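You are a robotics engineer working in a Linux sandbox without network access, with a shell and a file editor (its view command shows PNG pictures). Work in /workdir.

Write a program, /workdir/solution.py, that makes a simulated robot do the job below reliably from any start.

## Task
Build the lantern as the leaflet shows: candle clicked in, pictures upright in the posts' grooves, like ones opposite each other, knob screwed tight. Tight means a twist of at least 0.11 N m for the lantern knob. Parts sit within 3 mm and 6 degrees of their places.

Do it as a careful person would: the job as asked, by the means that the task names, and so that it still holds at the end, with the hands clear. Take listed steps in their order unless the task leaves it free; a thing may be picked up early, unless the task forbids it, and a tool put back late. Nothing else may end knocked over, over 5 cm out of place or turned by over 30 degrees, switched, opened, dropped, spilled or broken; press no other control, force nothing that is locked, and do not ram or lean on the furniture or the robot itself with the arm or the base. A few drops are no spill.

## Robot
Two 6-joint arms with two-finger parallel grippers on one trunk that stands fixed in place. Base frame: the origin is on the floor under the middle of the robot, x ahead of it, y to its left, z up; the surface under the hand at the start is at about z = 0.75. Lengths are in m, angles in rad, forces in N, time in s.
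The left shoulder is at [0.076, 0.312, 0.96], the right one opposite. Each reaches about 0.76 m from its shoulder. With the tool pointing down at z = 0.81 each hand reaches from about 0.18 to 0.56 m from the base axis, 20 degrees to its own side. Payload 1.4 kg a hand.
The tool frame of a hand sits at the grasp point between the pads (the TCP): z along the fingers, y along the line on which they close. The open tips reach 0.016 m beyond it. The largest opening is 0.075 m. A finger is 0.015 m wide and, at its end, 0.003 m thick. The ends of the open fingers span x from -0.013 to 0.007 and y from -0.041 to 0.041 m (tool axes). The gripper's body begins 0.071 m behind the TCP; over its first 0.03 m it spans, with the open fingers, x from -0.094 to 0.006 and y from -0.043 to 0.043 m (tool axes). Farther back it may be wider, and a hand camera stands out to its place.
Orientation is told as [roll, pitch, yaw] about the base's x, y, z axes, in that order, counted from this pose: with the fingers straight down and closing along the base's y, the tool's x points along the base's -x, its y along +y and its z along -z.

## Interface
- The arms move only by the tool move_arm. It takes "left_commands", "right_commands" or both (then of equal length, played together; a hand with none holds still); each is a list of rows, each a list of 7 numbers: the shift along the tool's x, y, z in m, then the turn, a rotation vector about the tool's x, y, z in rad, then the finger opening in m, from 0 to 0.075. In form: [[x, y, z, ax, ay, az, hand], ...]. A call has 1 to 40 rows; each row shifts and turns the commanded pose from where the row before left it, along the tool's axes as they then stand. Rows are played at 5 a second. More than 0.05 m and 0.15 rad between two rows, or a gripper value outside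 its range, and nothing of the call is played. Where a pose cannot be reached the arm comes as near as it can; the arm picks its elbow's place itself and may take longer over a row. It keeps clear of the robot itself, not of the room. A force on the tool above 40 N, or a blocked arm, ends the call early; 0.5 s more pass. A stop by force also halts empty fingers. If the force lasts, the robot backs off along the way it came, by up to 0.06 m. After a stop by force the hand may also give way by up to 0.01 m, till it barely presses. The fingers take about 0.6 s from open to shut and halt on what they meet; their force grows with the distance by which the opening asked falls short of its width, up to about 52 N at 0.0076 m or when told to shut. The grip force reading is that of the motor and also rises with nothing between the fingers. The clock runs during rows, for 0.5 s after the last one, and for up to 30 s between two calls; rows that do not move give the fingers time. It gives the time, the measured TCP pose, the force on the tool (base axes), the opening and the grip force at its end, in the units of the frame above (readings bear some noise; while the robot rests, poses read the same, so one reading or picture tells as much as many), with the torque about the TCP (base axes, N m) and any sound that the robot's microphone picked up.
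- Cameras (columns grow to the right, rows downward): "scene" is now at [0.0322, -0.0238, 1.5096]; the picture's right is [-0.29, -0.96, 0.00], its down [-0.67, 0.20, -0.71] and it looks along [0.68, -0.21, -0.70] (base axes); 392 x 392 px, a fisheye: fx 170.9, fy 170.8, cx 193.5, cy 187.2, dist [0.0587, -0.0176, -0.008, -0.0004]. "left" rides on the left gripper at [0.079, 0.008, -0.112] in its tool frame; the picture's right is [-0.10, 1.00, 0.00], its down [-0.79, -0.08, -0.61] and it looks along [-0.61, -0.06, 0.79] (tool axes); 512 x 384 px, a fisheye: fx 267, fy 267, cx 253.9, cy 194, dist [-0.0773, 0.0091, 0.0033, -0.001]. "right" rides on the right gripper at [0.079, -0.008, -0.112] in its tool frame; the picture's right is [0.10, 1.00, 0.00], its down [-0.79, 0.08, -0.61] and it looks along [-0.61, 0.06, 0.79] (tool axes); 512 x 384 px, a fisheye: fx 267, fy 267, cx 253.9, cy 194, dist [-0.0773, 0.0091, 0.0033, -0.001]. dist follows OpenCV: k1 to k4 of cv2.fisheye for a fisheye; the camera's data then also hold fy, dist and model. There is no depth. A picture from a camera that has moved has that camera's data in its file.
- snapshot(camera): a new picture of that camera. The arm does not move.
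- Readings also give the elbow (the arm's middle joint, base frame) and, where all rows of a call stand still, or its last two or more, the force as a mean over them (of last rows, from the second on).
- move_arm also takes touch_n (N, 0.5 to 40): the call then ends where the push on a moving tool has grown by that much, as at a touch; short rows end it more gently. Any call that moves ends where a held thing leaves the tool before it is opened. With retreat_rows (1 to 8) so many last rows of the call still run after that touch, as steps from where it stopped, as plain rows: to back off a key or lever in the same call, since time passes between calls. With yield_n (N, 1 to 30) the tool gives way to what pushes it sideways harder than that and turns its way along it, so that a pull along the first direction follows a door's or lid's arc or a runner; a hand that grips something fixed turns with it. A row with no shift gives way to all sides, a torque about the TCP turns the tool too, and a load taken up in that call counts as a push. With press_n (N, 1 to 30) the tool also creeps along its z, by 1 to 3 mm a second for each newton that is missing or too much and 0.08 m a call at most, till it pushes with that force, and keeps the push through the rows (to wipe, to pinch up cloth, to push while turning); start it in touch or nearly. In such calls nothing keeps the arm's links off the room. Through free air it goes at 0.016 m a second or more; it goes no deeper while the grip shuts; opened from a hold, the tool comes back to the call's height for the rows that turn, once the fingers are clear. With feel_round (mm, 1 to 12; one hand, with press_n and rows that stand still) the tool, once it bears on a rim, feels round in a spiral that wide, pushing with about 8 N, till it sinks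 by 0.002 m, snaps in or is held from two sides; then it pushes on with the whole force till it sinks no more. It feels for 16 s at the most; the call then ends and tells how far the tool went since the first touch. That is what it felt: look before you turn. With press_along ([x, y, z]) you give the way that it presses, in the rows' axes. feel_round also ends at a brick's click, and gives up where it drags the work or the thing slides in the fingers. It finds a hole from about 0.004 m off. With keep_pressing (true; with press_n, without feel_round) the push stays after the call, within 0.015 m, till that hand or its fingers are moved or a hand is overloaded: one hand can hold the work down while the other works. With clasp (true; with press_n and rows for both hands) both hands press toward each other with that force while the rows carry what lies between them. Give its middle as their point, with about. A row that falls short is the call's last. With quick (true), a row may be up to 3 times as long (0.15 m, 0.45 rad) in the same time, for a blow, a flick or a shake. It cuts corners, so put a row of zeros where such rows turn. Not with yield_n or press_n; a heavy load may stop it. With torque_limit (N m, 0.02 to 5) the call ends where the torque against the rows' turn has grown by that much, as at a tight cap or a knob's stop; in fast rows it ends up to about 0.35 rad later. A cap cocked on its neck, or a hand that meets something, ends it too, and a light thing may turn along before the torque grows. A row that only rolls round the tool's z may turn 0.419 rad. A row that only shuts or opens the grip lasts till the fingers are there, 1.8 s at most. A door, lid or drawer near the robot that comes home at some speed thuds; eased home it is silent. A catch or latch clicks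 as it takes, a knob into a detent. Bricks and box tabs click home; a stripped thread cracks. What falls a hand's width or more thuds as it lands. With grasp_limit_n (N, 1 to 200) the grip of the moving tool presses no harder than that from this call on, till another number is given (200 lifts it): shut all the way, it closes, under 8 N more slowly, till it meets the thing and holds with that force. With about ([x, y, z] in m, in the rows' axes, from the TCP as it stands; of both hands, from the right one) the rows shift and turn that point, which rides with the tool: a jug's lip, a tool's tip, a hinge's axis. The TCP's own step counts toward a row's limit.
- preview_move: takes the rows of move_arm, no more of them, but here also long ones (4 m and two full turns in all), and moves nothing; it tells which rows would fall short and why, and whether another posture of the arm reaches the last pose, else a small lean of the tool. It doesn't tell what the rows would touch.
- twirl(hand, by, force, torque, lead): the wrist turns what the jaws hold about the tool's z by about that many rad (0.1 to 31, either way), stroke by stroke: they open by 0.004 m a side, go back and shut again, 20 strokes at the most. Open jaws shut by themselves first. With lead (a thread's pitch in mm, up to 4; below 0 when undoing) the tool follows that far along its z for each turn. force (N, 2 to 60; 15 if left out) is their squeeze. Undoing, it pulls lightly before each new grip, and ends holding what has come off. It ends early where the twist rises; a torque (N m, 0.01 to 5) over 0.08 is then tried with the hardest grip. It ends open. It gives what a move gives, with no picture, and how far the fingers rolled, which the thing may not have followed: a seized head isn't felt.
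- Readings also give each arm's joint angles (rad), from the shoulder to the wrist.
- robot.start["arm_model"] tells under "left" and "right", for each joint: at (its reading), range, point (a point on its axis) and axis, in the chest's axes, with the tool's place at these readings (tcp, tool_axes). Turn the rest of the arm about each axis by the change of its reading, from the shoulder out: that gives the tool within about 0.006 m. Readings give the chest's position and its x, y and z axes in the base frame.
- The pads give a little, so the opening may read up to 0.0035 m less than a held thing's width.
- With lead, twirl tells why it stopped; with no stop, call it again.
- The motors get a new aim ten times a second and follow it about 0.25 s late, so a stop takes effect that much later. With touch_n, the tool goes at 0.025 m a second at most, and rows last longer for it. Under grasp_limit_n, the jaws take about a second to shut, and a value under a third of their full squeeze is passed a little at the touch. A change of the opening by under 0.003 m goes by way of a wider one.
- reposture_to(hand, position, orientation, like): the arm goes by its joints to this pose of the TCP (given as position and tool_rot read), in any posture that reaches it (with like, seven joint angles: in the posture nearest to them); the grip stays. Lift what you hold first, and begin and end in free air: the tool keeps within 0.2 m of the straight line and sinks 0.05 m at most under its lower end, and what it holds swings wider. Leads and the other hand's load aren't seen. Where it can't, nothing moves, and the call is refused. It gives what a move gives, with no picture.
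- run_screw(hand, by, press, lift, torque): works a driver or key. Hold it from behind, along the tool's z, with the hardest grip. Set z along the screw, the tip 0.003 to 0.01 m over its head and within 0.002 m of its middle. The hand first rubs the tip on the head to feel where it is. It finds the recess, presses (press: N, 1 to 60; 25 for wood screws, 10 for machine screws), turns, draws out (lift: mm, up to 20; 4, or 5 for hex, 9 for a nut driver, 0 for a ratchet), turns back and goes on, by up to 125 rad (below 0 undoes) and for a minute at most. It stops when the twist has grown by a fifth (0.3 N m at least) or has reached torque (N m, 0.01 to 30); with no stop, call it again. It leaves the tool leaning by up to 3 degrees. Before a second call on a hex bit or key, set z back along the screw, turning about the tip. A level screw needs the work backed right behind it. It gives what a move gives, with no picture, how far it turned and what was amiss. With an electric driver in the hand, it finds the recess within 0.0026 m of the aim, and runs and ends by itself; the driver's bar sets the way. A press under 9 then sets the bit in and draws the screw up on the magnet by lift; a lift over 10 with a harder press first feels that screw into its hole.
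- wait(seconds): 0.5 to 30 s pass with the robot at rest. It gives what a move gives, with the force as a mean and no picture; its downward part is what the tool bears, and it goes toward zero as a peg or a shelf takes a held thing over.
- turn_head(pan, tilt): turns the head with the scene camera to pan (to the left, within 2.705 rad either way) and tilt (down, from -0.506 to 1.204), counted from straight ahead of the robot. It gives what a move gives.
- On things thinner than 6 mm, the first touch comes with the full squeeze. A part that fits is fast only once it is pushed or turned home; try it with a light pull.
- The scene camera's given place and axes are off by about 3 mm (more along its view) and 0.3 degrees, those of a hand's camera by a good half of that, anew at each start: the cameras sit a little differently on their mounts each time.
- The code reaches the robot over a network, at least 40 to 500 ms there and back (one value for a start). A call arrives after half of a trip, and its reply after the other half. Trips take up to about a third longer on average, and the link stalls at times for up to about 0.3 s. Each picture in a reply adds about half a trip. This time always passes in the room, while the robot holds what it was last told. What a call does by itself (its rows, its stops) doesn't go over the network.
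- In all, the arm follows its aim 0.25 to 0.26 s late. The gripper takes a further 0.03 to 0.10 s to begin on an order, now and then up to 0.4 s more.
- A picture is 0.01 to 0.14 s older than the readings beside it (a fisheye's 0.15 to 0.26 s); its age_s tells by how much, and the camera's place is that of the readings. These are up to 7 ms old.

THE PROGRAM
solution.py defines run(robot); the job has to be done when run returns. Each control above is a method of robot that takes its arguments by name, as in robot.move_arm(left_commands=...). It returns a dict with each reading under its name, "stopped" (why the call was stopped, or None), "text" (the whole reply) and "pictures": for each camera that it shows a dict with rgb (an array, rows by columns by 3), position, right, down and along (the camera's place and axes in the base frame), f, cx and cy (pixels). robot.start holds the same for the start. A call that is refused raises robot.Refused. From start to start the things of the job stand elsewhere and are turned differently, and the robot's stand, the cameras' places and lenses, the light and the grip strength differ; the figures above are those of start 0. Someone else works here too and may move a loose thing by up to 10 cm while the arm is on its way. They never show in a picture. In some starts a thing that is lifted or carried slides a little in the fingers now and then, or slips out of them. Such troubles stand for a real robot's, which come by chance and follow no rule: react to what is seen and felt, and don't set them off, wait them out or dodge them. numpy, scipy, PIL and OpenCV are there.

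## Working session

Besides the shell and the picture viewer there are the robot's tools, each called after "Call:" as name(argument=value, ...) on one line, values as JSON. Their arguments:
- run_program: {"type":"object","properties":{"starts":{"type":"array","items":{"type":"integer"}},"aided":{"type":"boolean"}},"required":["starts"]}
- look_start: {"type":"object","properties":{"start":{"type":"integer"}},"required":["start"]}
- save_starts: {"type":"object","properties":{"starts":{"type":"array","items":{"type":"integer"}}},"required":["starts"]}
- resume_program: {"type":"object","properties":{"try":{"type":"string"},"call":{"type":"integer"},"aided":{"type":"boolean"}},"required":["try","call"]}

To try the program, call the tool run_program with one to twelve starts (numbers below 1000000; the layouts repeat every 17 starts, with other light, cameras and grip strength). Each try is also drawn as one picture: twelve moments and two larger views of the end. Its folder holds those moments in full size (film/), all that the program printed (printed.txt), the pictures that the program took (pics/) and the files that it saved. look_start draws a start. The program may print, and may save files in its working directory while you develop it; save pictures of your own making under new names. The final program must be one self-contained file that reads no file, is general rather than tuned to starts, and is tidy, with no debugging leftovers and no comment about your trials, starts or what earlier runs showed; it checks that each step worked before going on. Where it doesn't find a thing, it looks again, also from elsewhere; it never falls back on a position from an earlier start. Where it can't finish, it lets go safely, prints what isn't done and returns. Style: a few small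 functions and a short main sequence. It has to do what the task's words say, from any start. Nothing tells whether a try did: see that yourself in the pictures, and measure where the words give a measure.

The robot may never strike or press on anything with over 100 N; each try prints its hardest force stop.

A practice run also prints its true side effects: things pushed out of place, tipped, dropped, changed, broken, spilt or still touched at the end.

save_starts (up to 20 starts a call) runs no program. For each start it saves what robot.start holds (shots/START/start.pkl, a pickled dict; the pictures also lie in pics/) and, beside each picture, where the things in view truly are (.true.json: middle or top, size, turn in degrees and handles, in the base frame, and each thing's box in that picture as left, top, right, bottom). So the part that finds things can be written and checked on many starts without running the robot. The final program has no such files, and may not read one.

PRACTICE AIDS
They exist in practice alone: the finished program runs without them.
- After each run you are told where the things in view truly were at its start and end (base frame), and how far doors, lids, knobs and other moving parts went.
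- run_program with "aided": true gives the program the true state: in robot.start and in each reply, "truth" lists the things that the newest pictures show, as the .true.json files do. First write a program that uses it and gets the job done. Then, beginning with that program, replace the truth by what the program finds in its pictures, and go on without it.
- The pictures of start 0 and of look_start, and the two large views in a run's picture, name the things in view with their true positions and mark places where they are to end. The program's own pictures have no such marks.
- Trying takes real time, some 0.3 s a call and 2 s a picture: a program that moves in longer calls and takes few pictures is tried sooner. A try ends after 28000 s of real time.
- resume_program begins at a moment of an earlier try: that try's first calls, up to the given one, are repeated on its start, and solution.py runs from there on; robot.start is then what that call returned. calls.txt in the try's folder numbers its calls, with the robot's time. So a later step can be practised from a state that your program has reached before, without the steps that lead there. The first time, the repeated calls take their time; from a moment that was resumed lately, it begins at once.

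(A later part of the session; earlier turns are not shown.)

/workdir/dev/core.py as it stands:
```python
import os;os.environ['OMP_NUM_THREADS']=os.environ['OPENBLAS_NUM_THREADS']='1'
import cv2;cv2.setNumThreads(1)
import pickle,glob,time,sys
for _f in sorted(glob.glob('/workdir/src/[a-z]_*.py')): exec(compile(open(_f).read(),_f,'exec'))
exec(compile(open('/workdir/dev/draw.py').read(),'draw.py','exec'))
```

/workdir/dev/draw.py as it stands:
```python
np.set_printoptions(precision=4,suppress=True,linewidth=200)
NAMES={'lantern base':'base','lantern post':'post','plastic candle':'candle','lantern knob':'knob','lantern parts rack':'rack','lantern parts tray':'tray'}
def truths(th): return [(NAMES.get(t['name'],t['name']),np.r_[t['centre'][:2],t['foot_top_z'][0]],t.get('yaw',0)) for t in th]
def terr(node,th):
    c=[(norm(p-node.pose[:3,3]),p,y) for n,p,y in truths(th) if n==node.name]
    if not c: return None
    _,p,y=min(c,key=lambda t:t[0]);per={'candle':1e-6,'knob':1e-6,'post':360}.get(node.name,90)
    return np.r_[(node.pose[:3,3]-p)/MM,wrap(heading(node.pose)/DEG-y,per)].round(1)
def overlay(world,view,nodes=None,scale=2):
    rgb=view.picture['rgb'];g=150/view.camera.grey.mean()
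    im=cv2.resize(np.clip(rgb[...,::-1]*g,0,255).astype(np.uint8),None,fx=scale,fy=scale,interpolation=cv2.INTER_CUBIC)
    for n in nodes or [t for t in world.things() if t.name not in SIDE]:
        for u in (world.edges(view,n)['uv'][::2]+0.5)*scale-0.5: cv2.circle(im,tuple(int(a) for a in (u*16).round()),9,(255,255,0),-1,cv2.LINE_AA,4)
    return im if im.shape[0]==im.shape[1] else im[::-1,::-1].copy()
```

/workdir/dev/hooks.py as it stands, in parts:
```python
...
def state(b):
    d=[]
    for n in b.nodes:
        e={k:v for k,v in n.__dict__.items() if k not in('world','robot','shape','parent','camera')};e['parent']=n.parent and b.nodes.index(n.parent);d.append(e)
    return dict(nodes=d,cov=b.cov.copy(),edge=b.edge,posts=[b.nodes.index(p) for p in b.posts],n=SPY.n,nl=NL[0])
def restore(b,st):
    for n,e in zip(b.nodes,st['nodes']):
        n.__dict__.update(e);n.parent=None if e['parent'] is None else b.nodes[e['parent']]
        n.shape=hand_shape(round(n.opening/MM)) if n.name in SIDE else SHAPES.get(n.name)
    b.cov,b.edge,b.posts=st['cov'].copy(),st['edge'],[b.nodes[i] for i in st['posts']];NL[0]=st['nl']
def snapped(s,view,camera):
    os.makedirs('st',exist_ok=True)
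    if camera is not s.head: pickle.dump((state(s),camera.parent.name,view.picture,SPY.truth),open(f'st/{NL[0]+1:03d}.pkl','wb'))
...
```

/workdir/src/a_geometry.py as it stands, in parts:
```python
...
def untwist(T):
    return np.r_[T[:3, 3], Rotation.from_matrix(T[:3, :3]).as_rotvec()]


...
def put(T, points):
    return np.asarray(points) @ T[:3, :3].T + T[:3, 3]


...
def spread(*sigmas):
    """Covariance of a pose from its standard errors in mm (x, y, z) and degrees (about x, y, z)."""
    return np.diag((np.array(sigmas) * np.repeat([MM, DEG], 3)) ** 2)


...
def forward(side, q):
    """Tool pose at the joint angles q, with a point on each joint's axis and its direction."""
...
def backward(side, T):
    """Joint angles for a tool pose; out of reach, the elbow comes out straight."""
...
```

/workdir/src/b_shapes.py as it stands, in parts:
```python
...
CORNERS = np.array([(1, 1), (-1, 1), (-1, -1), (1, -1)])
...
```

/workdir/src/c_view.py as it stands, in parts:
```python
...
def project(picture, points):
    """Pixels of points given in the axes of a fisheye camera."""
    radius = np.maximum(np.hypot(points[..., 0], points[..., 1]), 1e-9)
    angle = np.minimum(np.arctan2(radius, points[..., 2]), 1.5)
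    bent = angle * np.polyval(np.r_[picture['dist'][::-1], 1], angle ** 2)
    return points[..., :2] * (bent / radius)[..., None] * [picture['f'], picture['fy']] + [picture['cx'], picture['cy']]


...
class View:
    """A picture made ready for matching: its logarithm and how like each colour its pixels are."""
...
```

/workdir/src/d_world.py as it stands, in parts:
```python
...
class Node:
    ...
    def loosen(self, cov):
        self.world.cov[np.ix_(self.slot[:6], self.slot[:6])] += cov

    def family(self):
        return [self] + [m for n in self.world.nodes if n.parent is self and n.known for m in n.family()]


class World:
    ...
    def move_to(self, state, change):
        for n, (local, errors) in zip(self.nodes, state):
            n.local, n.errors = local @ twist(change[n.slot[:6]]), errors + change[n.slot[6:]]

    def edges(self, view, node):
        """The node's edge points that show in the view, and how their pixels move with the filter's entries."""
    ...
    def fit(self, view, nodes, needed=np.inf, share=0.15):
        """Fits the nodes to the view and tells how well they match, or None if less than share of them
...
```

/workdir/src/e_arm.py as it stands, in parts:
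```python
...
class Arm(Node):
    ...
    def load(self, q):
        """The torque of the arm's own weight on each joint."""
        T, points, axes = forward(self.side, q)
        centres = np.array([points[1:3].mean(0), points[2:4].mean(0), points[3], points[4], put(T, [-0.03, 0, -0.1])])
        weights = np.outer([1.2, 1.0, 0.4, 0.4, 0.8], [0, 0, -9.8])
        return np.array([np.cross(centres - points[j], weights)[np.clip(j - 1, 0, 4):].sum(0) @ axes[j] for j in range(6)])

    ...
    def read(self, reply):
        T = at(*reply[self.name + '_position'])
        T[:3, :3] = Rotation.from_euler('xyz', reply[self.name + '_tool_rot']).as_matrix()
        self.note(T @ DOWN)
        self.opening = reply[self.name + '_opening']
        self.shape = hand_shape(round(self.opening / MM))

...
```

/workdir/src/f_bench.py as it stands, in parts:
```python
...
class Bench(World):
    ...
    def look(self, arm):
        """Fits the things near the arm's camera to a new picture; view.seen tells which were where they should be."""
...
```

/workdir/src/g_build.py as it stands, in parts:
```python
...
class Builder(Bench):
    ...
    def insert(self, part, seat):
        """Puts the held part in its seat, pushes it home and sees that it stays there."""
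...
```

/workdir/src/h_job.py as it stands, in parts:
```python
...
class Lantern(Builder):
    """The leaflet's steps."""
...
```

```bash
cd /workdir; cat > /tmp/d.py <<'E'
import sys;sys.path.insert(0,'/workdir/dev')
from core import *
np.set_printoptions(precision=1,floatmode='fixed')
L=pickle.load(open('/workdir/runs/011_start1/log.pkl','rb'))
for k,(key,q0,q,qj,p,r,T) in enumerate(L[:14]):
    print(key,'pose',(q-q0)*1e3,'joints',(qj-q0)*1e3,'pic',None if T is None else (backward(1,T)-q0)*1e3)
L=pickle.load(open('/workdir/runs/014_start1/log.pkl','rb'))
for i in(34,36,38,40,43,45,48,50):
    st,h,pic,_=pickle.load(open(f'/workdir/runs/014_start1/st/{i:03d}.pkl','rb'));q=[n for n in st['nodes'] if n['name']=='left'][0]['q']
    e=[e for e in L if e[1]=='left' and e[0]<st['n']][-1];print(i,(q-e[3])*1e3,(forward(1,q)[0]-forward(1,e[3])[0])[:3,3]*1e3)
E
python3 /tmp/d.py; tail -5 runs/011_start1/printed.txt
```

```text
(10, 1, 1) pose [ 2.1 -3.0  6.3 -0.2 -0.4 -0.6] joints [ 1.2 -2.3  5.5 -0.5 -0.4 -2.1] pic [ 2.1 -1.1  3.1  1.5 -0.6 -0.9]
(10, 1, 1) pose [ 1.2 -2.5  5.4 -1.1  2.2  2.7] joints [ 1.2 -2.3  3.5  0.5  1.6  2.9] pic None
(10, 1, 1) pose [ 0.9 -2.7  5.9 -3.4  2.6  0.3] joints [ 1.2 -2.3  5.5 -2.5  3.6  0.9] pic None
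(10, 1, 1) pose [ 0.2  0.0  0.3  5.2 -2.7  0.8] joints [ 1.2  0.7 -1.5  6.5 -2.4  0.9] pic None
(10, 1, 1) pose [ 1.1  0.6 -1.9  3.6 -2.7  1.8] joints [ 1.2 -0.3  0.5  0.5 -2.4  0.9] pic None
(10, 1, 1) pose [ 0.7  0.7  0.5  2.0  0.3 -2.6] joints [ 1.2 -0.3  2.5  0.5 -0.4 -2.1] pic None
(10, 3, 1) pose [1.4 0.2 4.1 1.6 2.0 1.8] joints [ 1.2 -0.3  3.5  2.5  3.6  2.9] pic [2.5 1.4 0.2 5.5 3.4 4.0]
(10, 3, 1) pose [ 1.5 -0.0  6.8 -3.0 -4.6  1.6] joints [ 1.2 -0.3  7.5 -4.5 -3.4  0.9] pic None
(10, 3, 1) pose [ 1.8 -0.2  7.6 -7.1 -2.3  1.2] joints [ 1.2 -0.3  7.5 -6.5 -2.4  0.9] pic None
(10, 3, 1) pose [ 2.1 -0.1  7.0 -6.9 -3.1  1.4] joints [ 1.2 -0.3  5.5 -6.5 -2.4  2.9] pic None
(10, 3, 1) pose [ 2.2  0.9  7.0 -6.1 -4.1  1.0] joints [ 1.2  0.7  7.5 -6.5 -5.4  0.9] pic None
(10, 3, 1) pose [ 2.9  2.1 -1.5  3.3  2.4  4.5] joints [1.2 0.7 2.5 0.5 1.6 2.9] pic None
(25, 1, 1) pose [ 0.7 -2.9  7.2 -6.2 -2.2  1.6] joints [-0.8 -4.3  9.5 -7.5 -3.4 -1.1] pic [ 0.3 -1.8  4.9 -3.2 -3.6  2.9]
(25, 1, 1) pose [ 0.1 -3.3  6.0 -4.5  1.2  3.6] joints [-0.8 -4.3  7.5 -6.5 -0.4  2.9] pic None
34 [-0.3 -0.4 -0.2  0.3  0.7 -0.1] [0.2 0.2 0.2]
36 [-0.1  0.1 -0.0  0.3 -0.0  1.1] [-0.0  0.0 -0.1]
38 [-0.6  0.3 -1.3 -0.4 -0.4 -0.7] [ 0.5 -0.2  0.3]
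40 [-0.7  0.2 -1.4  1.9  0.0  1.1] [0.2 0.2 0.2]
43 [-1.0 -0.5  0.7 -1.2 -0.7 -0.3] [0.3 0.2 0.0]
45 [-0.6  1.4 -3.0  3.2 -0.5  1.1] [ 0.2 -0.0  0.2]
48 [-0.0 -0.5  2.5 -3.4 -1.2 -0.5] [-0.1 -0.2 -0.4]
50 [-1.6  0.1 -0.6 -0.3 -1.5 -0.4] [0.5 0.1 0.1]
[0.754, 0.407, 0.0, 1.56, 0.653, 1.747, 0.311] [0.404, -0.0014, 0.9344] [-0.011, -0.548, -0.392]
[0.754, 0.407, 0.0, 1.559, 0.653, 1.747, 0.311] [0.4041, -0.0016, 0.9345] [-0.011, -0.548, -0.392]
[0.754, 0.408, 0.0, 1.557, 0.656, 1.747, 0.311] [0.4038, -0.0015, 0.9344] [-0.009, -0.546, -0.395]
[0.756, 0.41, 0.0, 1.553, 0.661, 1.747, 0.311] [0.4035, -0.0013, 0.9343] [-0.007, -0.543, -0.394]
```

```bash
cd /workdir; cat > dev/rp.py <<'E'
from core import *
_h=open('/workdir/dev/hooks.py').read();NL=[0]
exec(_h[_h.index('def restore'):_h.index('def snapped')])
class _R: start=pickle.load(open('/workdir/shots/0/start.pkl','rb'))
def load(run,i):
    st,h,pic,truth=pickle.load(open(f'/workdir/runs/{run}/st/{i:03d}.pkl','rb'));b=Lantern(_R());restore(b,st);a=b.arms[h=='right']
    return b,a,View(pic,a.camera)
E
cat > /tmp/d.py <<'E'
import sys;sys.path.insert(0,'/workdir/dev')
from rp import *
np.set_printoptions(precision=2,floatmode='fixed');S=np.repeat([1e3,1e3],3)
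b,a,_=load('014_start1',38);st=b.state();R0=V0=None
for i in(32,34,36,38,40,41,43,45,46,48,50,52,54,55,57):
    b2,a2,v=load('014_start1',i);v=View(v.picture,a.camera);b.move_to(st,np.zeros(len(b.cov)));b.cov[:]=0
    a.q,a.weight,a.local=a2.q,a2.weight,np.eye(4);a.loosen(spread(1,1,1,.5,.5,.5));R=a.pose
    for k in range(2): b.fit(v,[b.base]+[p for p in b.posts if p.parent is b.rack],0,0.05)
    V=a.pose
    if R0 is None: R0,V0=R,V
    p=a.family()[-1];loc=p.local;p.loosen(spread(1,1,1,1,1,1));b.cov[a.slot]=0;b.cov[:,a.slot]=0;b.fit(v,[p],0)
    print(i,'read',untwist(inv(R0)@R)*S,'vision-read',untwist(inv(R)@V)*S,'post',untwist(inv(loc)@p.local)*S)
E
python3 /tmp/d.py
```

```text
32 read [ 0.00  0.00  0.00 -0.00 -0.00  0.00] vision-read [ 1.66 -1.01  0.05 -2.48  1.84  5.89] post [ 0.26 -0.10 -0.14  1.63 -1.22  0.30]
34 read [  5.34   0.15  10.02  -9.59 -13.22  -0.63] vision-read [-0.54 -0.70  0.84  0.12 -2.01  2.00] post [-0.04  0.12  0.03 -0.79  1.32  0.11]
36 read [  5.34  -2.33   8.94  -1.40 -23.08  -2.83] vision-read [-0.51 -0.78  0.87  0.27 -2.40  2.68] post [-0.21  0.05  0.02 -0.90  2.77  0.12]
38 read [  4.26  -2.17   7.80  -5.97 -26.64  -8.22] vision-read [-0.41 -0.49  1.06  0.10 -2.03  2.29] post [-0.27 -0.00  0.01 -0.45  3.33  0.59]
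40 read [  4.22  -1.82   7.17  -9.89 -26.90 -12.07] vision-read [-0.70 -0.49  1.19 -0.87 -2.50  1.61] post [-0.37  0.02  0.03 -1.39  4.28  0.40]
41 read [  5.33  -0.30   7.73 -17.09 -20.68  -9.93] vision-read [-0.18 -1.03  1.71  2.25 -2.61  1.40] post [-0.37  0.05  0.07 -1.89  4.15  0.27]
43 read [  4.07  -1.86   6.56  -9.98 -26.06  -4.33] vision-read [-0.63 -0.59  1.05 -0.29 -2.38  1.97] post [-0.41  0.00  0.02 -1.03  4.45  0.14]
45 read [  4.82  -2.01   7.41  -8.77 -24.42  -2.76] vision-read [-0.57 -0.58  1.09 -0.62 -2.45  1.94] post [-0.46 -0.09 -0.02 -0.80  4.92 -0.04]
46 read [  5.41  -2.46   9.60 -12.99 -22.10  -3.51] vision-read [ 0.03 -0.19  1.91  0.16  0.51  2.87] post [-0.49 -0.15 -0.04 -0.95  5.38  0.68]
48 read [  3.57  -3.03   6.75 -14.81 -20.30  -3.45] vision-read [-0.52 -0.64  0.95 -0.47 -2.42  2.37] post [-0.51 -0.15 -0.05 -0.53  5.51  0.66]
50 read [  1.71  -4.32   6.76  -8.98 -26.50  -9.06] vision-read [-0.19 -0.76  0.74  0.64 -2.33  3.06] post [-0.61 -0.16 -0.06 -0.22  6.47  0.38]
52 read [  4.15  -1.50   8.02 -18.67 -21.18  -6.75] vision-read [-0.62 -0.28  1.18 -1.38 -2.43  1.04] post [-0.65 -0.17 -0.08  0.10  6.77 -0.43]
54 read [  5.00  -2.14   7.35 -16.65 -17.51  -5.52] vision-read [-0.79 -0.20  1.37 -1.36 -2.45  1.39] post [-0.70 -0.19 -0.12  0.70  7.29 -0.88]
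55 read [  4.75  -1.15   6.49 -21.23 -16.61  -5.41] vision-read [-0.02 -0.12  1.71 -1.81 -0.79  2.30] post [-0.67 -0.14 -0.09  0.18  7.03 -0.35]
57 read [  4.99  -2.59   7.02 -15.59 -17.46  -2.77] vision-read [-0.64 -0.38  1.10 -1.35 -2.60  1.87] post [-0.72 -0.21 -0.13  0.59  7.39 -1.14]
```

```bash
cd /workdir; cat >> dev/rp.py <<'E'
def zoom(b,v,P,half=30,k=7,nodes=None,gamma=0.6):
    uv=project(v.picture,put(inv(v.camera.pose),P));o=np.round(uv).astype(int)
    im=cv2.getRectSubPix(v.picture['rgb'],(2*half+1,2*half+1),(float(o[0]),float(o[1])))[...,::-1]
    im=cv2.resize((np.clip(im/v.camera.grey.mean()/1.1,0,1)**gamma*255).astype(np.uint8),None,fx=k,fy=k,interpolation=cv2.INTER_CUBIC)
    for n in nodes or []:
        for u in (b.edges(v,n)['uv']-o+half+0.5)*k-0.5: cv2.circle(im,tuple(int(a) for a in (u*16).round()),14,(255,255,0),-1,cv2.LINE_AA,4)
    return im[::-1,::-1].copy()
def refit(b,v,a):
    b.snapshot=lambda c:v
    return b.look(a)
E
cat > /tmp/d.py <<'E'
import sys;sys.path.insert(0,'/workdir/dev')
from rp import *
ims=[]
for i in(32,45,44,58):
    b,a,v=load('014_start1',i);refit(b,v,a);P=put(b.base.pose,[0.046,0.046,0]);p=b.arms[0].family()[-1] if i<58 else b.posts[0]
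    P=min([put(b.base.pose,np.r_[c*0.046,0.026]) for c in CORNERS],key=lambda q:norm(q[:2]-[0.366,-0.009]))
    ims.append(np.vstack([zoom(b,v,P,22,9),zoom(b,v,P,22,9,[b.base]+b.posts)]))
cv2.imwrite('/workdir/dev/a.png',np.hstack(ims))
E
python3 /tmp/d.py
```

```text
(no output)
```

View /workdir/dev/a.png

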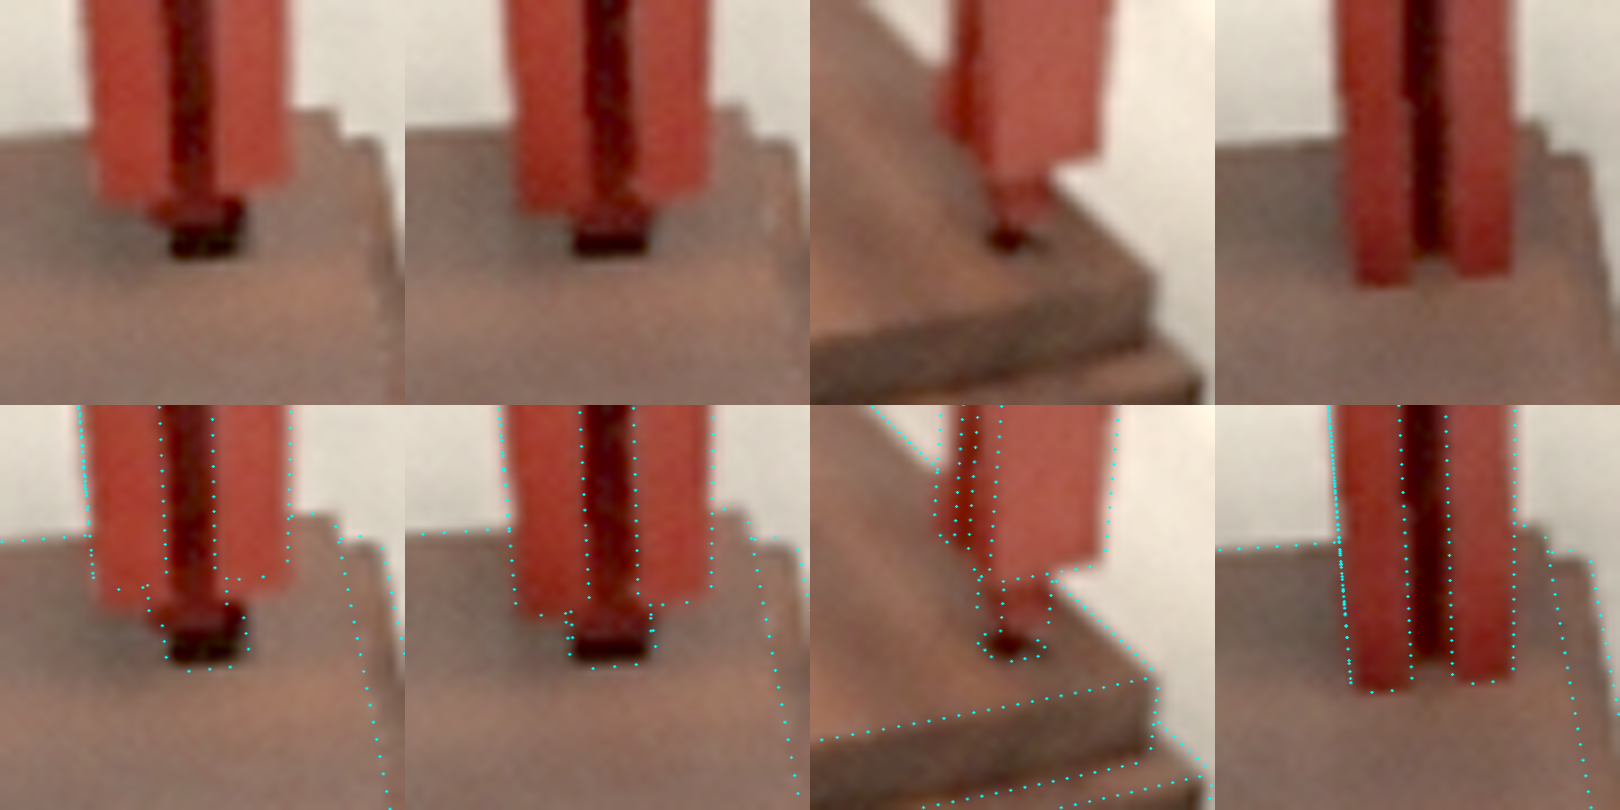

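```bash
cd /workdir; ls; ls src dev runs; wc -l src/*.py; cat src/a_geometry.py src/b_shapes.py
```

```text
dev
pics
runs
shots
solution.py
src
start0
dev:
a.png
b.png
b.sh
b4.pkl
b4b.pkl
b4c.pkl
build.py
c1.py
c2.py
col.py
core.py
dim.json
draw.py
dry.py
e1.py
e2.py
e3.py
e4.py
f1.py
f2.py
hooks.py
k0.py
kin.py
kin_core.py
lib0.py
lib1.py
m0.py
m1.py
m2.py
m3.py
m4.py
m5.py
mask_left.npy
mask_right.npy
med_left.png
med_right.png
mont.py
rp.py
t1.py
t2.py
t3.py
t4.py
t5.py
t6.py
t7.py
t8.py
t8_0.pkl
t8_7.pkl
t9.py
tab.py
vis0.py
x1.py
x2.py
x3.py

runs:
002_start1
003_start1
004_start1
005_start1
007_start0
007_start10
007_start15
007_start2
007_start4
007_start5
007_start7
007_start9
008_start1
009_start1
010_start1
011_start1
012_start1
013_start1
014_start1

src:
a_geometry.py
b_shapes.py
c_view.py
d_world.py
e_arm.py
f_bench.py
g_build.py
h_job.py
  127 src/a_geometry.py
  114 src/b_shapes.py
  100 src/c_view.py
  157 src/d_world.py
  154 src/e_arm.py
  227 src/f_bench.py
  180 src/g_build.py
   88 src/h_job.py
 1147 total
"""Builds the lantern kit with two arms.

Every part has a block model. The models are fitted to the pictures, and one Kalman filter keeps
the poses of the parts together with the errors of the arms and cameras. Grips and paths are
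planned on these models, and every step is checked by a new look.
"""
import collections
import functools
import itertools

import cv2
import numpy as np
from numpy.linalg import inv, norm
from scipy import ndimage
from scipy.spatial import ConvexHull
from scipy.spatial.transform import Rotation

MM, DEG = 1e-3, np.pi / 180
TABLE = 0.75
OPEN = 0.075
SIDE = {'left': 1, 'right': -1}
RNG = np.random.default_rng(0)


class Failed(Exception):
    """A step did not work."""


# ---------------------------------------------------------------- poses

def turn(axis, angle):
    """Rotation about x, y or z (0, 1, 2) as a 4 x 4 pose."""
    T, i, j = np.eye(4), (axis + 1) % 3, (axis + 2) % 3
    T[i, i] = T[j, j] = np.cos(angle)
    T[j, i], T[i, j] = np.sin(angle), -np.sin(angle)
    return T


def at(x=0.0, y=0.0, z=0.0, yaw=0.0):
    T = turn(2, yaw)
    T[:3, 3] = x, y, z
    return T


def twist(v):
    """The pose with shift v[:3] and rotation vector v[3:]."""
    T = at(*v[:3])
    T[:3, :3] = cv2.Rodrigues(np.array(v[3:], float))[0]
    return T


def untwist(T):
    return np.r_[T[:3, 3], Rotation.from_matrix(T[:3, :3]).as_rotvec()]


def adjoint(T):
    """Carries a small motion from the axes of T to those that T is given in."""
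    A = np.kron(np.eye(2), T[:3, :3])
    A[:3, 3:] = np.cross(T[:3, 3], T[:3, :3].T).T
    return A


def put(T, points):
    return np.asarray(points) @ T[:3, :3].T + T[:3, 3]


def unit(v):
    return v / np.maximum(norm(v, axis=-1, keepdims=True), 1e-12)


def heading(T):
    return np.arctan2(T[1, 0], T[0, 0])


def wrap(angle, period=2 * np.pi):
    return (angle + period / 2) % period - period / 2


def spread(*sigmas):
    """Covariance of a pose from its standard errors in mm (x, y, z) and degrees (about x, y, z)."""
    return np.diag((np.array(sigmas) * np.repeat([MM, DEG], 3)) ** 2)


# ---------------------------------------------------------------- kinematics

DOWN = np.diag([-1.0, 1, -1, 1])
JOINT_LOW = np.array([-2.58, -1.535, 0.45, -1.535, 0.035, -2.059])
JOINT_HIGH = np.array([3.02, 2.059, 3.054, 1.535, 3.106, 2.059])


def forward(side, q):
    """Tool pose at the joint angles q, with a point on each joint's axis and its direction."""
    links = [(2, -side * q[0], (0.06, 0.3 * side, 0.96), -side), (1, q[1], (0.02, 0, 0), 1),
             (1, q[2] - np.pi / 2, (0, 0, 0.264), 1), (1, q[3] - np.pi / 2, (0.245, 0, 0.06), 1),
             (0, side * (q[4] - np.pi / 2), (0, 0, -0.074), side), (2, side * q[5], (0, 0, 0), side)]
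    T, points, axes = np.eye(4), [], []
    for axis, angle, offset, sense in links:
        T = T @ at(*offset) @ turn(axis, angle)
        points.append(T[:3, 3])
        axes.append(sense * T[:3, axis])
    return T @ DOWN @ at(0.044, 0, 0.1663), np.array(points), np.array(axes)


def backward(side, T):
    """Joint angles for a tool pose; out of reach, the elbow comes out straight."""
    wrist = put(T, [-0.044, 0, -0.1663]) - [0.06, 0.3 * side, 0.96]
    azimuth = np.arctan2(wrist[1], wrist[0])
    Q = turn(2, -azimuth) @ T
    pitch, out = np.arctan2(Q[0, 2], -Q[2, 2]), np.arcsin(np.clip(Q[1, 2], -1, 1))
    u, v = norm(wrist[:2]) - 0.02 - 0.074 * np.sin(pitch), wrist[2] + 0.074 * np.cos(pitch)
    upper, fore = 0.264, np.hypot(0.245, 0.06)
    bend = np.arccos(np.clip((u * u + v * v - upper ** 2 - fore ** 2) / (2 * upper * fore), -1, 1))
    shoulder = np.arctan2(u, v) - np.arctan2(fore * np.sin(bend), upper + fore * np.cos(bend))
    elbow = bend + np.arctan2(0.06, 0.245)
    roll = heading(turn(0, -out) @ turn(1, pitch) @ Q @ DOWN)
    return np.array([-side * azimuth, shoulder, elbow, np.pi - pitch - shoulder - elbow,
                     np.pi / 2 + side * out, side * roll])


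def leeway(q):
    """How far the joints are from their ends, the elbow from being nearly straight."""
    return min((q - JOINT_LOW).min(), (JOINT_HIGH - q).min())


def tool(x, y, z, yaw, tilt):
    """Tool pose whose fingers point down, and forward by tilt in the direction yaw."""
    return at(x, y, z, yaw) @ turn(1, -tilt) @ DOWN


# ---------------------------------------------------------------- models of the things (mm)

# colour against the table's: mean and deviation of log red/green, log blue/green and log green
COLOURS = {'brown': ((0.33, -0.12, -1.05), (0.12, 0.09, 0.45)), 'red': ((0.85, -0.2, -1.15), (0.22, 0.16, 0.4)),
           'green': ((-0.45, -0.2, -0.4), (0.18, 0.1, 0.3)), 'brass': ((0.23, -0.8, -0.6), (0.12, 0.28, 0.45)),
           'yellow': ((0.23, -0.8, -0.3), (0.1, 0.3, 0.35)), 'white': ((0.01, -0.05, 0.45), (0.05, 0.06, 0.17)),
           'paper': ((0.12, -0.11, -0.15), (0.06, 0.07, 0.3)), 'wood': ((0.17, -0.26, -0.03), (0.06, 0.08, 0.3)),
           'orange': ((0.4, -0.5, -0.3), (0.18, 0.22, 0.4)), 'black': ((0.0, 0.05, -1.7), (0.1, 0.12, 0.5))}
SHARP, SOFT, SKIN = range(3)       # kinds of lines: edges that show, lines that don't, lines that show a face's colour
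CORNERS = np.array([(1, 1), (-1, 1), (-1, -1), (1, -1)])


def box(length, width=None, x=0, y=0):
    return CORNERS * [length / 2, (width or length) / 2] + [x, y]


def disc(diameter, sides=24):
    angles = np.arange(sides) * 2 * np.pi / sides
    return diameter / 2 * np.c_[np.cos(angles), np.sin(angles)]


def block(colour, outline, z0, z1, top=None, shows='lusft'):
    """A prism or frustum; shows tells what can be made out: lower, upper and side edges, faces, top."""
    A, B = (np.c_[o, np.full(len(o), z)] * MM for o, z in ((outline, z0), (outline if top is None else top, z1)))
    A2, B2 = np.roll(A, -1, 0), np.roll(B, -1, 0)
    faces, up = unit(np.cross(B2 - A, B - A2)), np.tile([0, 0, 1.0], (len(A), 1))
    lines = {'l': (A, A2, faces, -up), 'u': (B, B2, faces, up), 's': (A, B, faces, np.roll(faces, 1, 0)),
             'f': ((A + B) / 2, (A2 + B2) / 2, faces, faces), 't': (0.7 * B + 0.3 * B.mean(0), 0.7 * B2 + 0.3 * B.mean(0), up, up)}
    edges = [(*line, colour, SOFT if key not in shows else SKIN if key in 'ft' else SHARP)
             for key in lines for line in zip(*lines[key])]
    bounds = np.r_[np.eye(3), -np.eye(3)]
    planes = np.r_[ConvexHull(np.r_[A, B]).equations, np.c_[bounds, -(np.r_[A, B] @ bounds.T).max(0)]]
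    return edges, np.unique(planes.round(6), axis=0)


def hole(outline, z):
    A = np.c_[outline, np.full(len(outline), z)] * MM
    return [(a, b, (0, 0, 1), (0, 0, 1), 'black', SHARP) for a, b in zip(A, np.roll(A, -1, 0))], None


class Shape:
    """Convex solids, and points along their edges with the edge's direction and its two faces."""

    def __init__(self, *pieces, step=2 * MM):
        solids = [solid for _, solid in pieces if solid is not None]
        self.planes, self.firsts = np.concatenate(solids), np.cumsum([0] + [len(s) for s in solids[:-1]])
        start, end, face1, face2, colour, kind = map(np.array, zip(*(e for edges, _ in pieces for e in edges)))
        counts = np.maximum(1, np.round(norm(end - start, axis=1) / step - 0.6)).astype(int)
        i = np.repeat(np.arange(len(counts)), counts)
        share = np.concatenate([np.arange(1, n + 1) / (n + 1) for n in counts])
        self.points = start[i] + share[:, None] * (end - start)[i]
        self.along, self.face1, self.face2 = unit(end - start)[i], face1[i], face2[i]
        self.colour, self.kind = np.array([list(COLOURS).index(c) for c in colour])[i], kind[i]
        bend = (self.face1 * self.face2).sum(1)
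        self.crease = (bend < 0.8) | (bend > 0.99999)
        self.middle = (self.points.min(0) + self.points.max(0)) / 2
        self.radius = norm(self.points - self.middle, axis=1).max()

    def distance(self, points):
        """Roughly how far each point lies outside (below 0: inside)."""
        return np.maximum.reduceat(self.planes[:, :3] @ points.T + self.planes[:, 3:], self.firsts).min(0)

    def hides(self, eye, points, margin):
        """Which lines of sight pass through one of the solids, grown by the margin."""
        rate = self.planes[:, :3] @ (points - eye).T + 1e-12
        cut = (margin - self.planes @ np.r_[eye, 1])[:, None] / rate
        leaves = np.minimum.reduceat(np.where(rate > 0, cut, 1), self.firsts)
        enters = np.maximum.reduceat(np.where(rate < 0, cut, 0), self.firsts)
        return (np.minimum(leaves, 1) > np.maximum(enters, 0)).any(0)


def roof(width, eave, collar, z0, z1):
    return Shape(block('green', box(width), 0, eave, shows='lu'), block('green', box(width), eave, 0.6 * z0, box(collar), 'f'),
                 block('red', box(collar), z0, z1), hole(box(14.6), z1))


@functools.lru_cache(None)
def hand_shape(opening):
    """Fingers, body, wrist and camera in the tool's axes, at an opening in mm."""
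    levels = [(-69, 8, -94, 22), (-55, 10, -75, 21), (-30, 7.5, -36, 13.6), (-5, 5, -21.4, 8), (15.5, 6.5, -5.5, 3)]
    pieces = [block('black', box(100, 86, -44), -101, -71), block('black', box(75, 75, -44), -200, -101),
              block('black', box(46, 50, 90), -155, -118)]
    for sign in (1, -1):
        rings = [(box(near - far, thick, (near + far) / 2, sign * (opening + thick) / 2), z) for z, near, far, thick in levels]
        pieces += [block('black', a, z0, z1, b) for (a, z0), (b, z1) in zip(rings, rings[1:])]
    return Shape(*pieces, step=5 * MM)


PITCH = 46.1
POST_SECTION = np.array([(8, 8), (2, 8), (2, 4), (-2, 4), (-2, 8), (-8, 8), (-8, -8), (8, -8), (8, -2), (4, -2), (4, 2), (8, 2)])
SHAPES = {
    'base': Shape(block('brown', box(132), 0, 8), block('brown', box(120), 8, 21), block('brass', disc(41), 21, 30, shows='lus'),
                  hole(disc(36.8), 30), *(hole(box(7.6) + PITCH * c, 21) for c in CORNERS)),
    'candle': Shape(block('white', disc(34), 0, 33, shows='lust'), block('orange', disc(9, 8), 39, 52, disc(3, 8), 'sf')),
    'post': Shape(block('red', POST_SECTION, 12, 112, shows='lusf'), block('red', box(6.8), 0, 12, shows='s'),
                  block('red', box(6.8), 112, 121.3, shows='s'), block('red', box(6.8), 121.3, 123, box(5.5), 'u')),
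    'blossom panel': Shape(block('paper', box(83, 3), 0, 100, shows='lusf')),
    'fish panel': Shape(block('yellow', box(83, 3), 0, 100, shows='lusf')),
    'top frame': Shape(block('brown', box(116), 0, 11), block('brown', box(13.6), 11, 75, shows='lusf'),
                       block('brass', disc(4.5, 12), 75, 89, shows='lus'),
                       *(hole(box(size) + pitch * c, 11) for size, pitch in ((7.6, PITCH), (25, 21.6)) for c in CORNERS)),
    'large roof': roof(146, 2, 34, 22, 36),
    'small roof': roof(94, 1, 26, 18, 30),
    'knob': Shape(block('brass', disc(20), 0, 14, shows='lsf'), block('brass', disc(20), 14, 22, disc(28), 'sf'),
                  block('brass', disc(28), 22, 30, disc(25), 'usf'), block('brass', disc(25), 30, 38, disc(8), 'usf')),
    'rack': Shape(block('wood', box(280, 230), 0, 4, shows='ut'), block('wood', box(205, 39, -22, -85), 4, 20, shows='lus'),
                  *(block('wood', box(14, 68, 52 * i - 102, 40), 4, 20, shows='') for i in range(4)), step=5 * MM),
    'leaflet': Shape(block('white', box(120, 410, 260, -275), 0, 250, box(10, 410, 300, -275)), step=20 * MM),
    'robot': Shape(block('black', box(400, 1000, -45), 700, 890), block('black', box(100, 100, -60), 890, 1400),
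                   block('black', box(900, 2000, 580), 700, 750),
                   *(block('black', disc(130, 8) + [60, y], 890, 1020) for y in (300, -300)), step=50 * MM),
}
```

```bash
cd /workdir; cat src/c_view.py src/d_world.py
```

```text
# ---------------------------------------------------------------- pictures

def lookup(image, uv):
    flat = uv.reshape(len(uv), -1, 2).astype(np.float32)
    values = cv2.remap(image, flat, None, cv2.INTER_LINEAR, borderMode=cv2.BORDER_REPLICATE)
    return values.reshape(uv.shape[:-1] + image.shape[2:])


def picture_pose(picture):
    U, _, V = np.linalg.svd(np.c_[picture['right'], picture['down'], picture['along']])
    T = at(*picture['position'])
    T[:3, :3] = U @ V
    return T


def project(picture, points):
    """Pixels of points given in the axes of a fisheye camera."""
    radius = np.maximum(np.hypot(points[..., 0], points[..., 1]), 1e-9)
    angle = np.minimum(np.arctan2(radius, points[..., 2]), 1.5)
    bent = angle * np.polyval(np.r_[picture['dist'][::-1], 1], angle ** 2)
    return points[..., :2] * (bent / radius)[..., None] * [picture['f'], picture['fy']] + [picture['cx'], picture['cy']]


def usable(picture, uv):
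    """Which pixels show the room, rather than the lens's rim or the gripper's own body."""
    height, width = picture['rgb'].shape[:2]
    u, v = np.moveaxis(uv, -1, 0)
    inside = (u > 3) & (u < width - 4) & (v > 3) & (v < height - 4) & (np.hypot(u - picture['cx'], v - picture['cy']) < 260)
    return inside & ((width == height) | (v < 260) | (u < 90) | (u > 425))


def table_grid(z=TABLE, step=5 * MM):
    return np.stack(np.meshgrid(np.arange(0.15, 0.8, step), np.arange(-0.7, 0.6, step), [z], indexing='ij'), -1)[:, :, 0]


def table_colour(picture):
    """The colour in which this camera shows the grey table."""
    uv = project(picture, put(inv(picture_pose(picture)), table_grid()[30:100].reshape(-1, 3)))
    colours = lookup(cv2.blur(picture['rgb'].astype(np.float32), (3, 3)), uv[usable(picture, uv)]) + 1
    colours = colours[colours[:, 1] > 0.6 * np.median(colours[:, 1])]
    tints, tint = np.log(colours / colours[:, 1:2]), np.array([0.07, 0, -0.1])
    for width in (0.15, 0.1, 0.06, 0.06):
        alike = np.abs(tints - tint).max(1) < width
        tint = np.median(tints[alike], axis=0)
    return np.median(colours[alike], axis=0).astype(np.float32)


class View:
    """A picture made ready for matching: its logarithm and how like each colour its pixels are."""

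    def __init__(self, picture, camera):
        self.picture, self.camera, self.blurred = picture, camera, {}
        self.image = cv2.GaussianBlur(picture['rgb'].astype(np.float32), (0, 0), 0.6) / camera.grey
        self.log = np.log(self.image + 0.04)
        red, green, blue = np.moveaxis(self.log, -1, 0)
        tone = np.dstack([red - green, blue - green, green])
        self.likeness = np.float32([np.exp(-0.25 * (((tone - mean) / sd) ** 2).sum(2)) for mean, sd in COLOURS.values()])

    def match(self, edges, uv, blur):
        """Per edge point at the pixels uv: is there an edge, with the thing's colour on its inner side?"""
        if blur not in self.blurred:
            stack = self.likeness.reshape(-1, self.log.shape[1])
            self.blurred[blur] = [cv2.GaussianBlur(m, (0, 0), 0.6 * blur) for m in (self.log, stack)]
        log, likeness = self.blurred[blur]
        outer, inner = uv + blur * edges['normal'], uv - blur * edges['normal']
        step = norm(lookup(log, outer) - lookup(log, inner), axis=-1)
        page = np.outer(edges['colour'], [0, len(log)])
        contrast = lookup(likeness, inner + page) - lookup(likeness, outer + page)
        return step / (step + 0.2) + contrast * edges['outline']

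    def search(self, edges, cov):
        """The change of state, among those that cov allows, that lays the edges best on the picture."""
        edges = {key: value[::1 + len(value) // 200] for key, value in edges.items()}
        values, vectors = np.linalg.eigh(cov)
        root = vectors * np.sqrt(values.clip(0))
        motion = (edges['rates'] @ root).reshape(-1, len(cov))
        _, sizes, modes = np.linalg.svd(motion / np.sqrt(len(edges['uv'])), full_matrices=False)
        sizes, modes = sizes[:12], modes[:12]
        tries = np.r_[np.zeros((1, len(sizes))), 1.3 * RNG.normal(size=(1200 if sizes[0] > 3 else 200, len(sizes)))]
        for blur in [b for b in (8, 5, 3, 2) if b < sizes[0] / 2] + [1.4, 1, 1]:
            uv = edges['uv'] + (tries @ modes @ motion.T).reshape(len(tries), -1, 2)
            score = self.match(edges, uv, blur).mean(1) - 0.004 * (tries ** 2).sum(1)
            best = tries[np.argsort(-score)[:20]]
            jitter = RNG.normal(size=(280, len(sizes))) / np.hypot(2, 2 * sizes / blur)
            tries = np.r_[best, np.repeat(best, 14, axis=0) + jitter]
        return root @ modes.T @ best[0]

    def offsets(self, edges, reach):
        """How far along its normal each edge point is from an edge in the picture, and how plain that is."""
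        steps, normal = np.arange(-reach - 1, reach + 1.1, 0.5), edges['normal'][:, None]
        line = edges['uv'][:, None] + steps[:, None] * normal
        profile = np.mean([lookup(self.image, line + k * normal[..., ::-1] * [1, -1]) for k in (-1, 0, 1)], axis=0)
        slope = norm(profile[:, 2:] - profile[:, :-2], axis=2)
        before, here, after = slope[:, :-2], slope[:, 1:-1], slope[:, 2:]
        plain = here / (here + 0.15 * profile[:, 2:-2].mean(2) + 0.025) * ((here > before) & (here >= after))
        pick = np.arange(len(line)), (plain * np.exp(-(steps[2:-2] / reach) ** 2)).argmax(1)
        fraction = 0.25 * (before - after) / np.minimum(before - 2 * here + after, -1e-6)
        return (steps[2:-2] + fraction.clip(-0.5, 0.5))[pick], plain[pick]


# ---------------------------------------------------------------- the filter

class Node:
    """A thing with a pose in its parent's axes. Its entries in the filter are small changes of that pose."""
    size = 6

    def __init__(self, world, name, parent=None):
        self.world, self.name, self.parent, self.local = world, name, parent, np.eye(4)
        self.shape, self.errors = SHAPES.get(name), np.zeros(self.size - 6)
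        self.known = self.sighted = False
        self.slot = np.arange(self.size) + len(world.cov)
        world.cov = np.pad(world.cov, (0, self.size))
        world.nodes.append(self)

    @property
    def pose(self):
        return self.local if self.parent is None else self.parent.pose @ self.local

    def rates(self):
        """How the pose moves, in the base frame, with each entry of the filter."""
        J = np.zeros((6, len(self.world.cov))) if self.parent is None else self.parent.rates()
        J[:, self.slot[:6]] += adjoint(self.pose)
        return J

    def set(self, parent, local, cov):
        self.parent, self.local, self.known = parent, local, True
        self.world.cov[self.slot[:6]] = self.world.cov[:, self.slot[:6]] = 0
        self.loosen(cov)

    def loosen(self, cov):
        self.world.cov[np.ix_(self.slot[:6], self.slot[:6])] += cov

    def family(self):
        return [self] + [m for n in self.world.nodes if n.parent is self and n.known for m in n.family()]


class World:
    def __init__(self):
        self.nodes, self.cov, self.trial, self.edge = [], np.zeros((0, 0)), [], 0.0

    def things(self):
        return [n for n in self.nodes if n.shape and n.known and (n.parent is None or n.parent.known)]

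    def state(self):
        return [(n.local, n.errors) for n in self.nodes]

    def move_to(self, state, change):
        for n, (local, errors) in zip(self.nodes, state):
            n.local, n.errors = local @ twist(change[n.slot[:6]]), errors + change[n.slot[6:]]

    def edges(self, view, node):
        """The node's edge points that show in the view, and how their pixels move with the filter's entries."""
        shape, camera = node.shape, view.camera
        T = inv(camera.pose) @ node.pose
        sight = inv(T)[:3, 3] - shape.points
        front1, front2 = (sight * shape.face1).sum(1) > 0, (sight * shape.face2).sum(1) > 0
        shows = (shape.kind == SHARP) & ((front1 != front2) | (front1 & shape.crease))
        i = np.flatnonzero(shows & usable(view.picture, project(view.picture, put(T, shape.points))))
        i = i[~hidden(camera.pose, put(node.pose, shape.points[i]), self.things())]
        points = shape.points[i]
        uv = project(view.picture, put(T, points))
        slopes = np.stack([project(view.picture, put(T, points + 1e-5 * e)) - uv for e in np.eye(3)], -1) / 1e-5
        normal = unit(np.einsum('nij,nj->ni', slopes, shape.along[i]))[:, ::-1] * [1, -1]
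        outward = np.einsum('ni,nij,nj->n', normal, slopes, shape.face1[i] + shape.face2[i])
        rates = np.concatenate([slopes, np.cross(points[:, None], slopes)], -1)
        return dict(uv=uv, share=np.full(len(i), 1 / max(1, shows.sum())), normal=normal * np.where(outward < 0, -1, 1)[:, None], colour=shape.colour[i],
                    outline=(front1 != front2)[i],
                    rates=rates @ adjoint(inv(node.pose)) @ (node.rates() - camera.rates()))

    def tone(self, view, node):
        """From 0 to 1: do those faces of the node that show have their colours?"""
        shape, T = node.shape, inv(view.camera.pose) @ node.pose
        front = (unit(inv(T)[:3, 3] - shape.points) * shape.face1).sum(1) > 0.2
        i = np.flatnonzero((shape.kind == SKIN) & front & usable(view.picture, project(view.picture, put(T, shape.points))))
        i = i[~hidden(view.camera.pose, put(node.pose, shape.points[i]), self.things())]
        uv, colours = project(view.picture, put(T, shape.points[i])), shape.colour[i]
        self.tones = [lookup(view.likeness[c], uv[colours == c]).mean() for c in np.unique(colours)
                      if np.ptp(uv[colours == c], axis=0).max() > 2.5]
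        return np.sqrt(min([0.2, *self.tones]) / 0.2)

    def fit(self, view, nodes, needed=np.inf, share=0.15):
        """Fits the nodes to the view and tells how well they match, or None if less than share of them
        shows. A match of at least needed goes into the filter."""
        def all_edges():
            parts = [self.edges(view, node) for node in nodes]
            return {key: np.concatenate([p[key] for p in parts]) for key in parts[0]}

        state, edges = self.state(), all_edges()
        self.trial = state
        if edges['share'].sum() < share * len(nodes):
            return None
        change, score = view.search(edges, self.cov), 0
        for reach in (3, 2, 2, None):
            self.move_to(state, change)
            edges = all_edges()
            if edges['share'].sum() < share * len(nodes):
                break
            if reach is None:
                score = view.match(edges, edges['uv'][None], 1).mean() * np.mean([n.sighted or self.tone(view, n) for n in nodes])
                break
            offsets, plain = view.offsets(edges, reach)
            weights = plain ** 2 / (1 + (4 * offsets / reach) ** 2)
            weights *= 4 / (1 + weights.sum() / 40)
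            A = np.einsum('ni,nij->nj', edges['normal'], edges['rates'])
            cov = self.cov @ inv(np.eye(len(self.cov)) + (A.T * weights) @ A @ self.cov)
            change = cov @ (A.T * weights) @ (offsets + A @ change)
        self.trial = self.state()
        if score >= needed:
            self.cov = (cov + cov.T) / 2
        else:
            self.move_to(state, 0 * change)
        return score

    def spots(self, view, node, count):
        """Places on the table where the view shows patches of the node's colours, in their sizes."""
        others = [t for t in self.things() if t not in node.family() and t.name != 'rack']
        skin, merit = (node.shape.kind == SKIN) & (norm(node.shape.points[:, :2], axis=1) > 6 * MM), 1
        for colour in np.unique(node.shape.colour[skin]):
            points = node.shape.points[node.shape.colour == colour]
            grid = table_grid(TABLE + 2 * MM + np.median(node.shape.points[skin & (node.shape.colour == colour), 2]))
            uv = project(view.picture, put(inv(view.camera.pose), grid))
            taken = hidden(view.camera.pose, grid.reshape(-1, 3), others, 5 * MM).reshape(uv.shape[:2])
            likeness = lookup(view.likeness[colour], uv) * (usable(view.picture, uv) & ~taken & (grid[..., 0] > self.edge))
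            radius = np.ptp(points[:, 0]) / 2 / (5 * MM)
            span = np.arange(-int(1.5 * radius + 4), int(1.5 * radius + 4) + 1)
            out = np.hypot(span[:, None], span)
            patch, ring = out < radius, np.abs(out - 1.5 * radius - 2) < 1.5
            around = cv2.dilate(likeness, np.uint8(ring)) if radius < 4 else cv2.filter2D(likeness, -1, ring / ring.sum())
            merit = merit * (cv2.filter2D(likeness, -1, patch / patch.sum()) + 0.01) * (1 - around)
        peaks = merit == ndimage.maximum_filter(merit, 9)
        return grid[peaks][np.argsort(-merit[peaks])[:count], :2]


def gap(bodies, obstacles, least=0.03):
    """The least distance between the bodies and the obstacles (shapes with poses), up to least."""
    for (shape, T), (other, U) in itertools.product(bodies, obstacles):
        V = inv(U) @ T
        if other.distance(put(V, shape.middle[None]))[0] < shape.radius + least:
            least = min(least, other.distance(put(V, shape.points[::3])).min(), shape.distance(put(inv(V), other.points[::3])).min())
    return least


def hidden(camera, points, things, margin=-0.2 * MM):
    """Which points the things hide from a camera at this pose."""
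    lost, eye = np.zeros(len(points), bool), camera[:3, 3]
    rays, ranges = unit(points - eye), norm(points - eye, axis=1)
    for thing in (t for t in things if t.name != 'robot'):
        T, radius = thing.pose, thing.shape.radius + margin
        middle = put(T, thing.shape.middle) - eye
        depth = rays @ middle
        near = ~lost & (middle @ middle - depth ** 2 < radius ** 2) & (depth - radius < ranges)
        if near.any():
            T = inv(T)
            lost[near] = thing.shape.hides(put(T, eye), put(T, points[near]), margin + 2 * MM * (thing.name in SIDE))
    return lost
```

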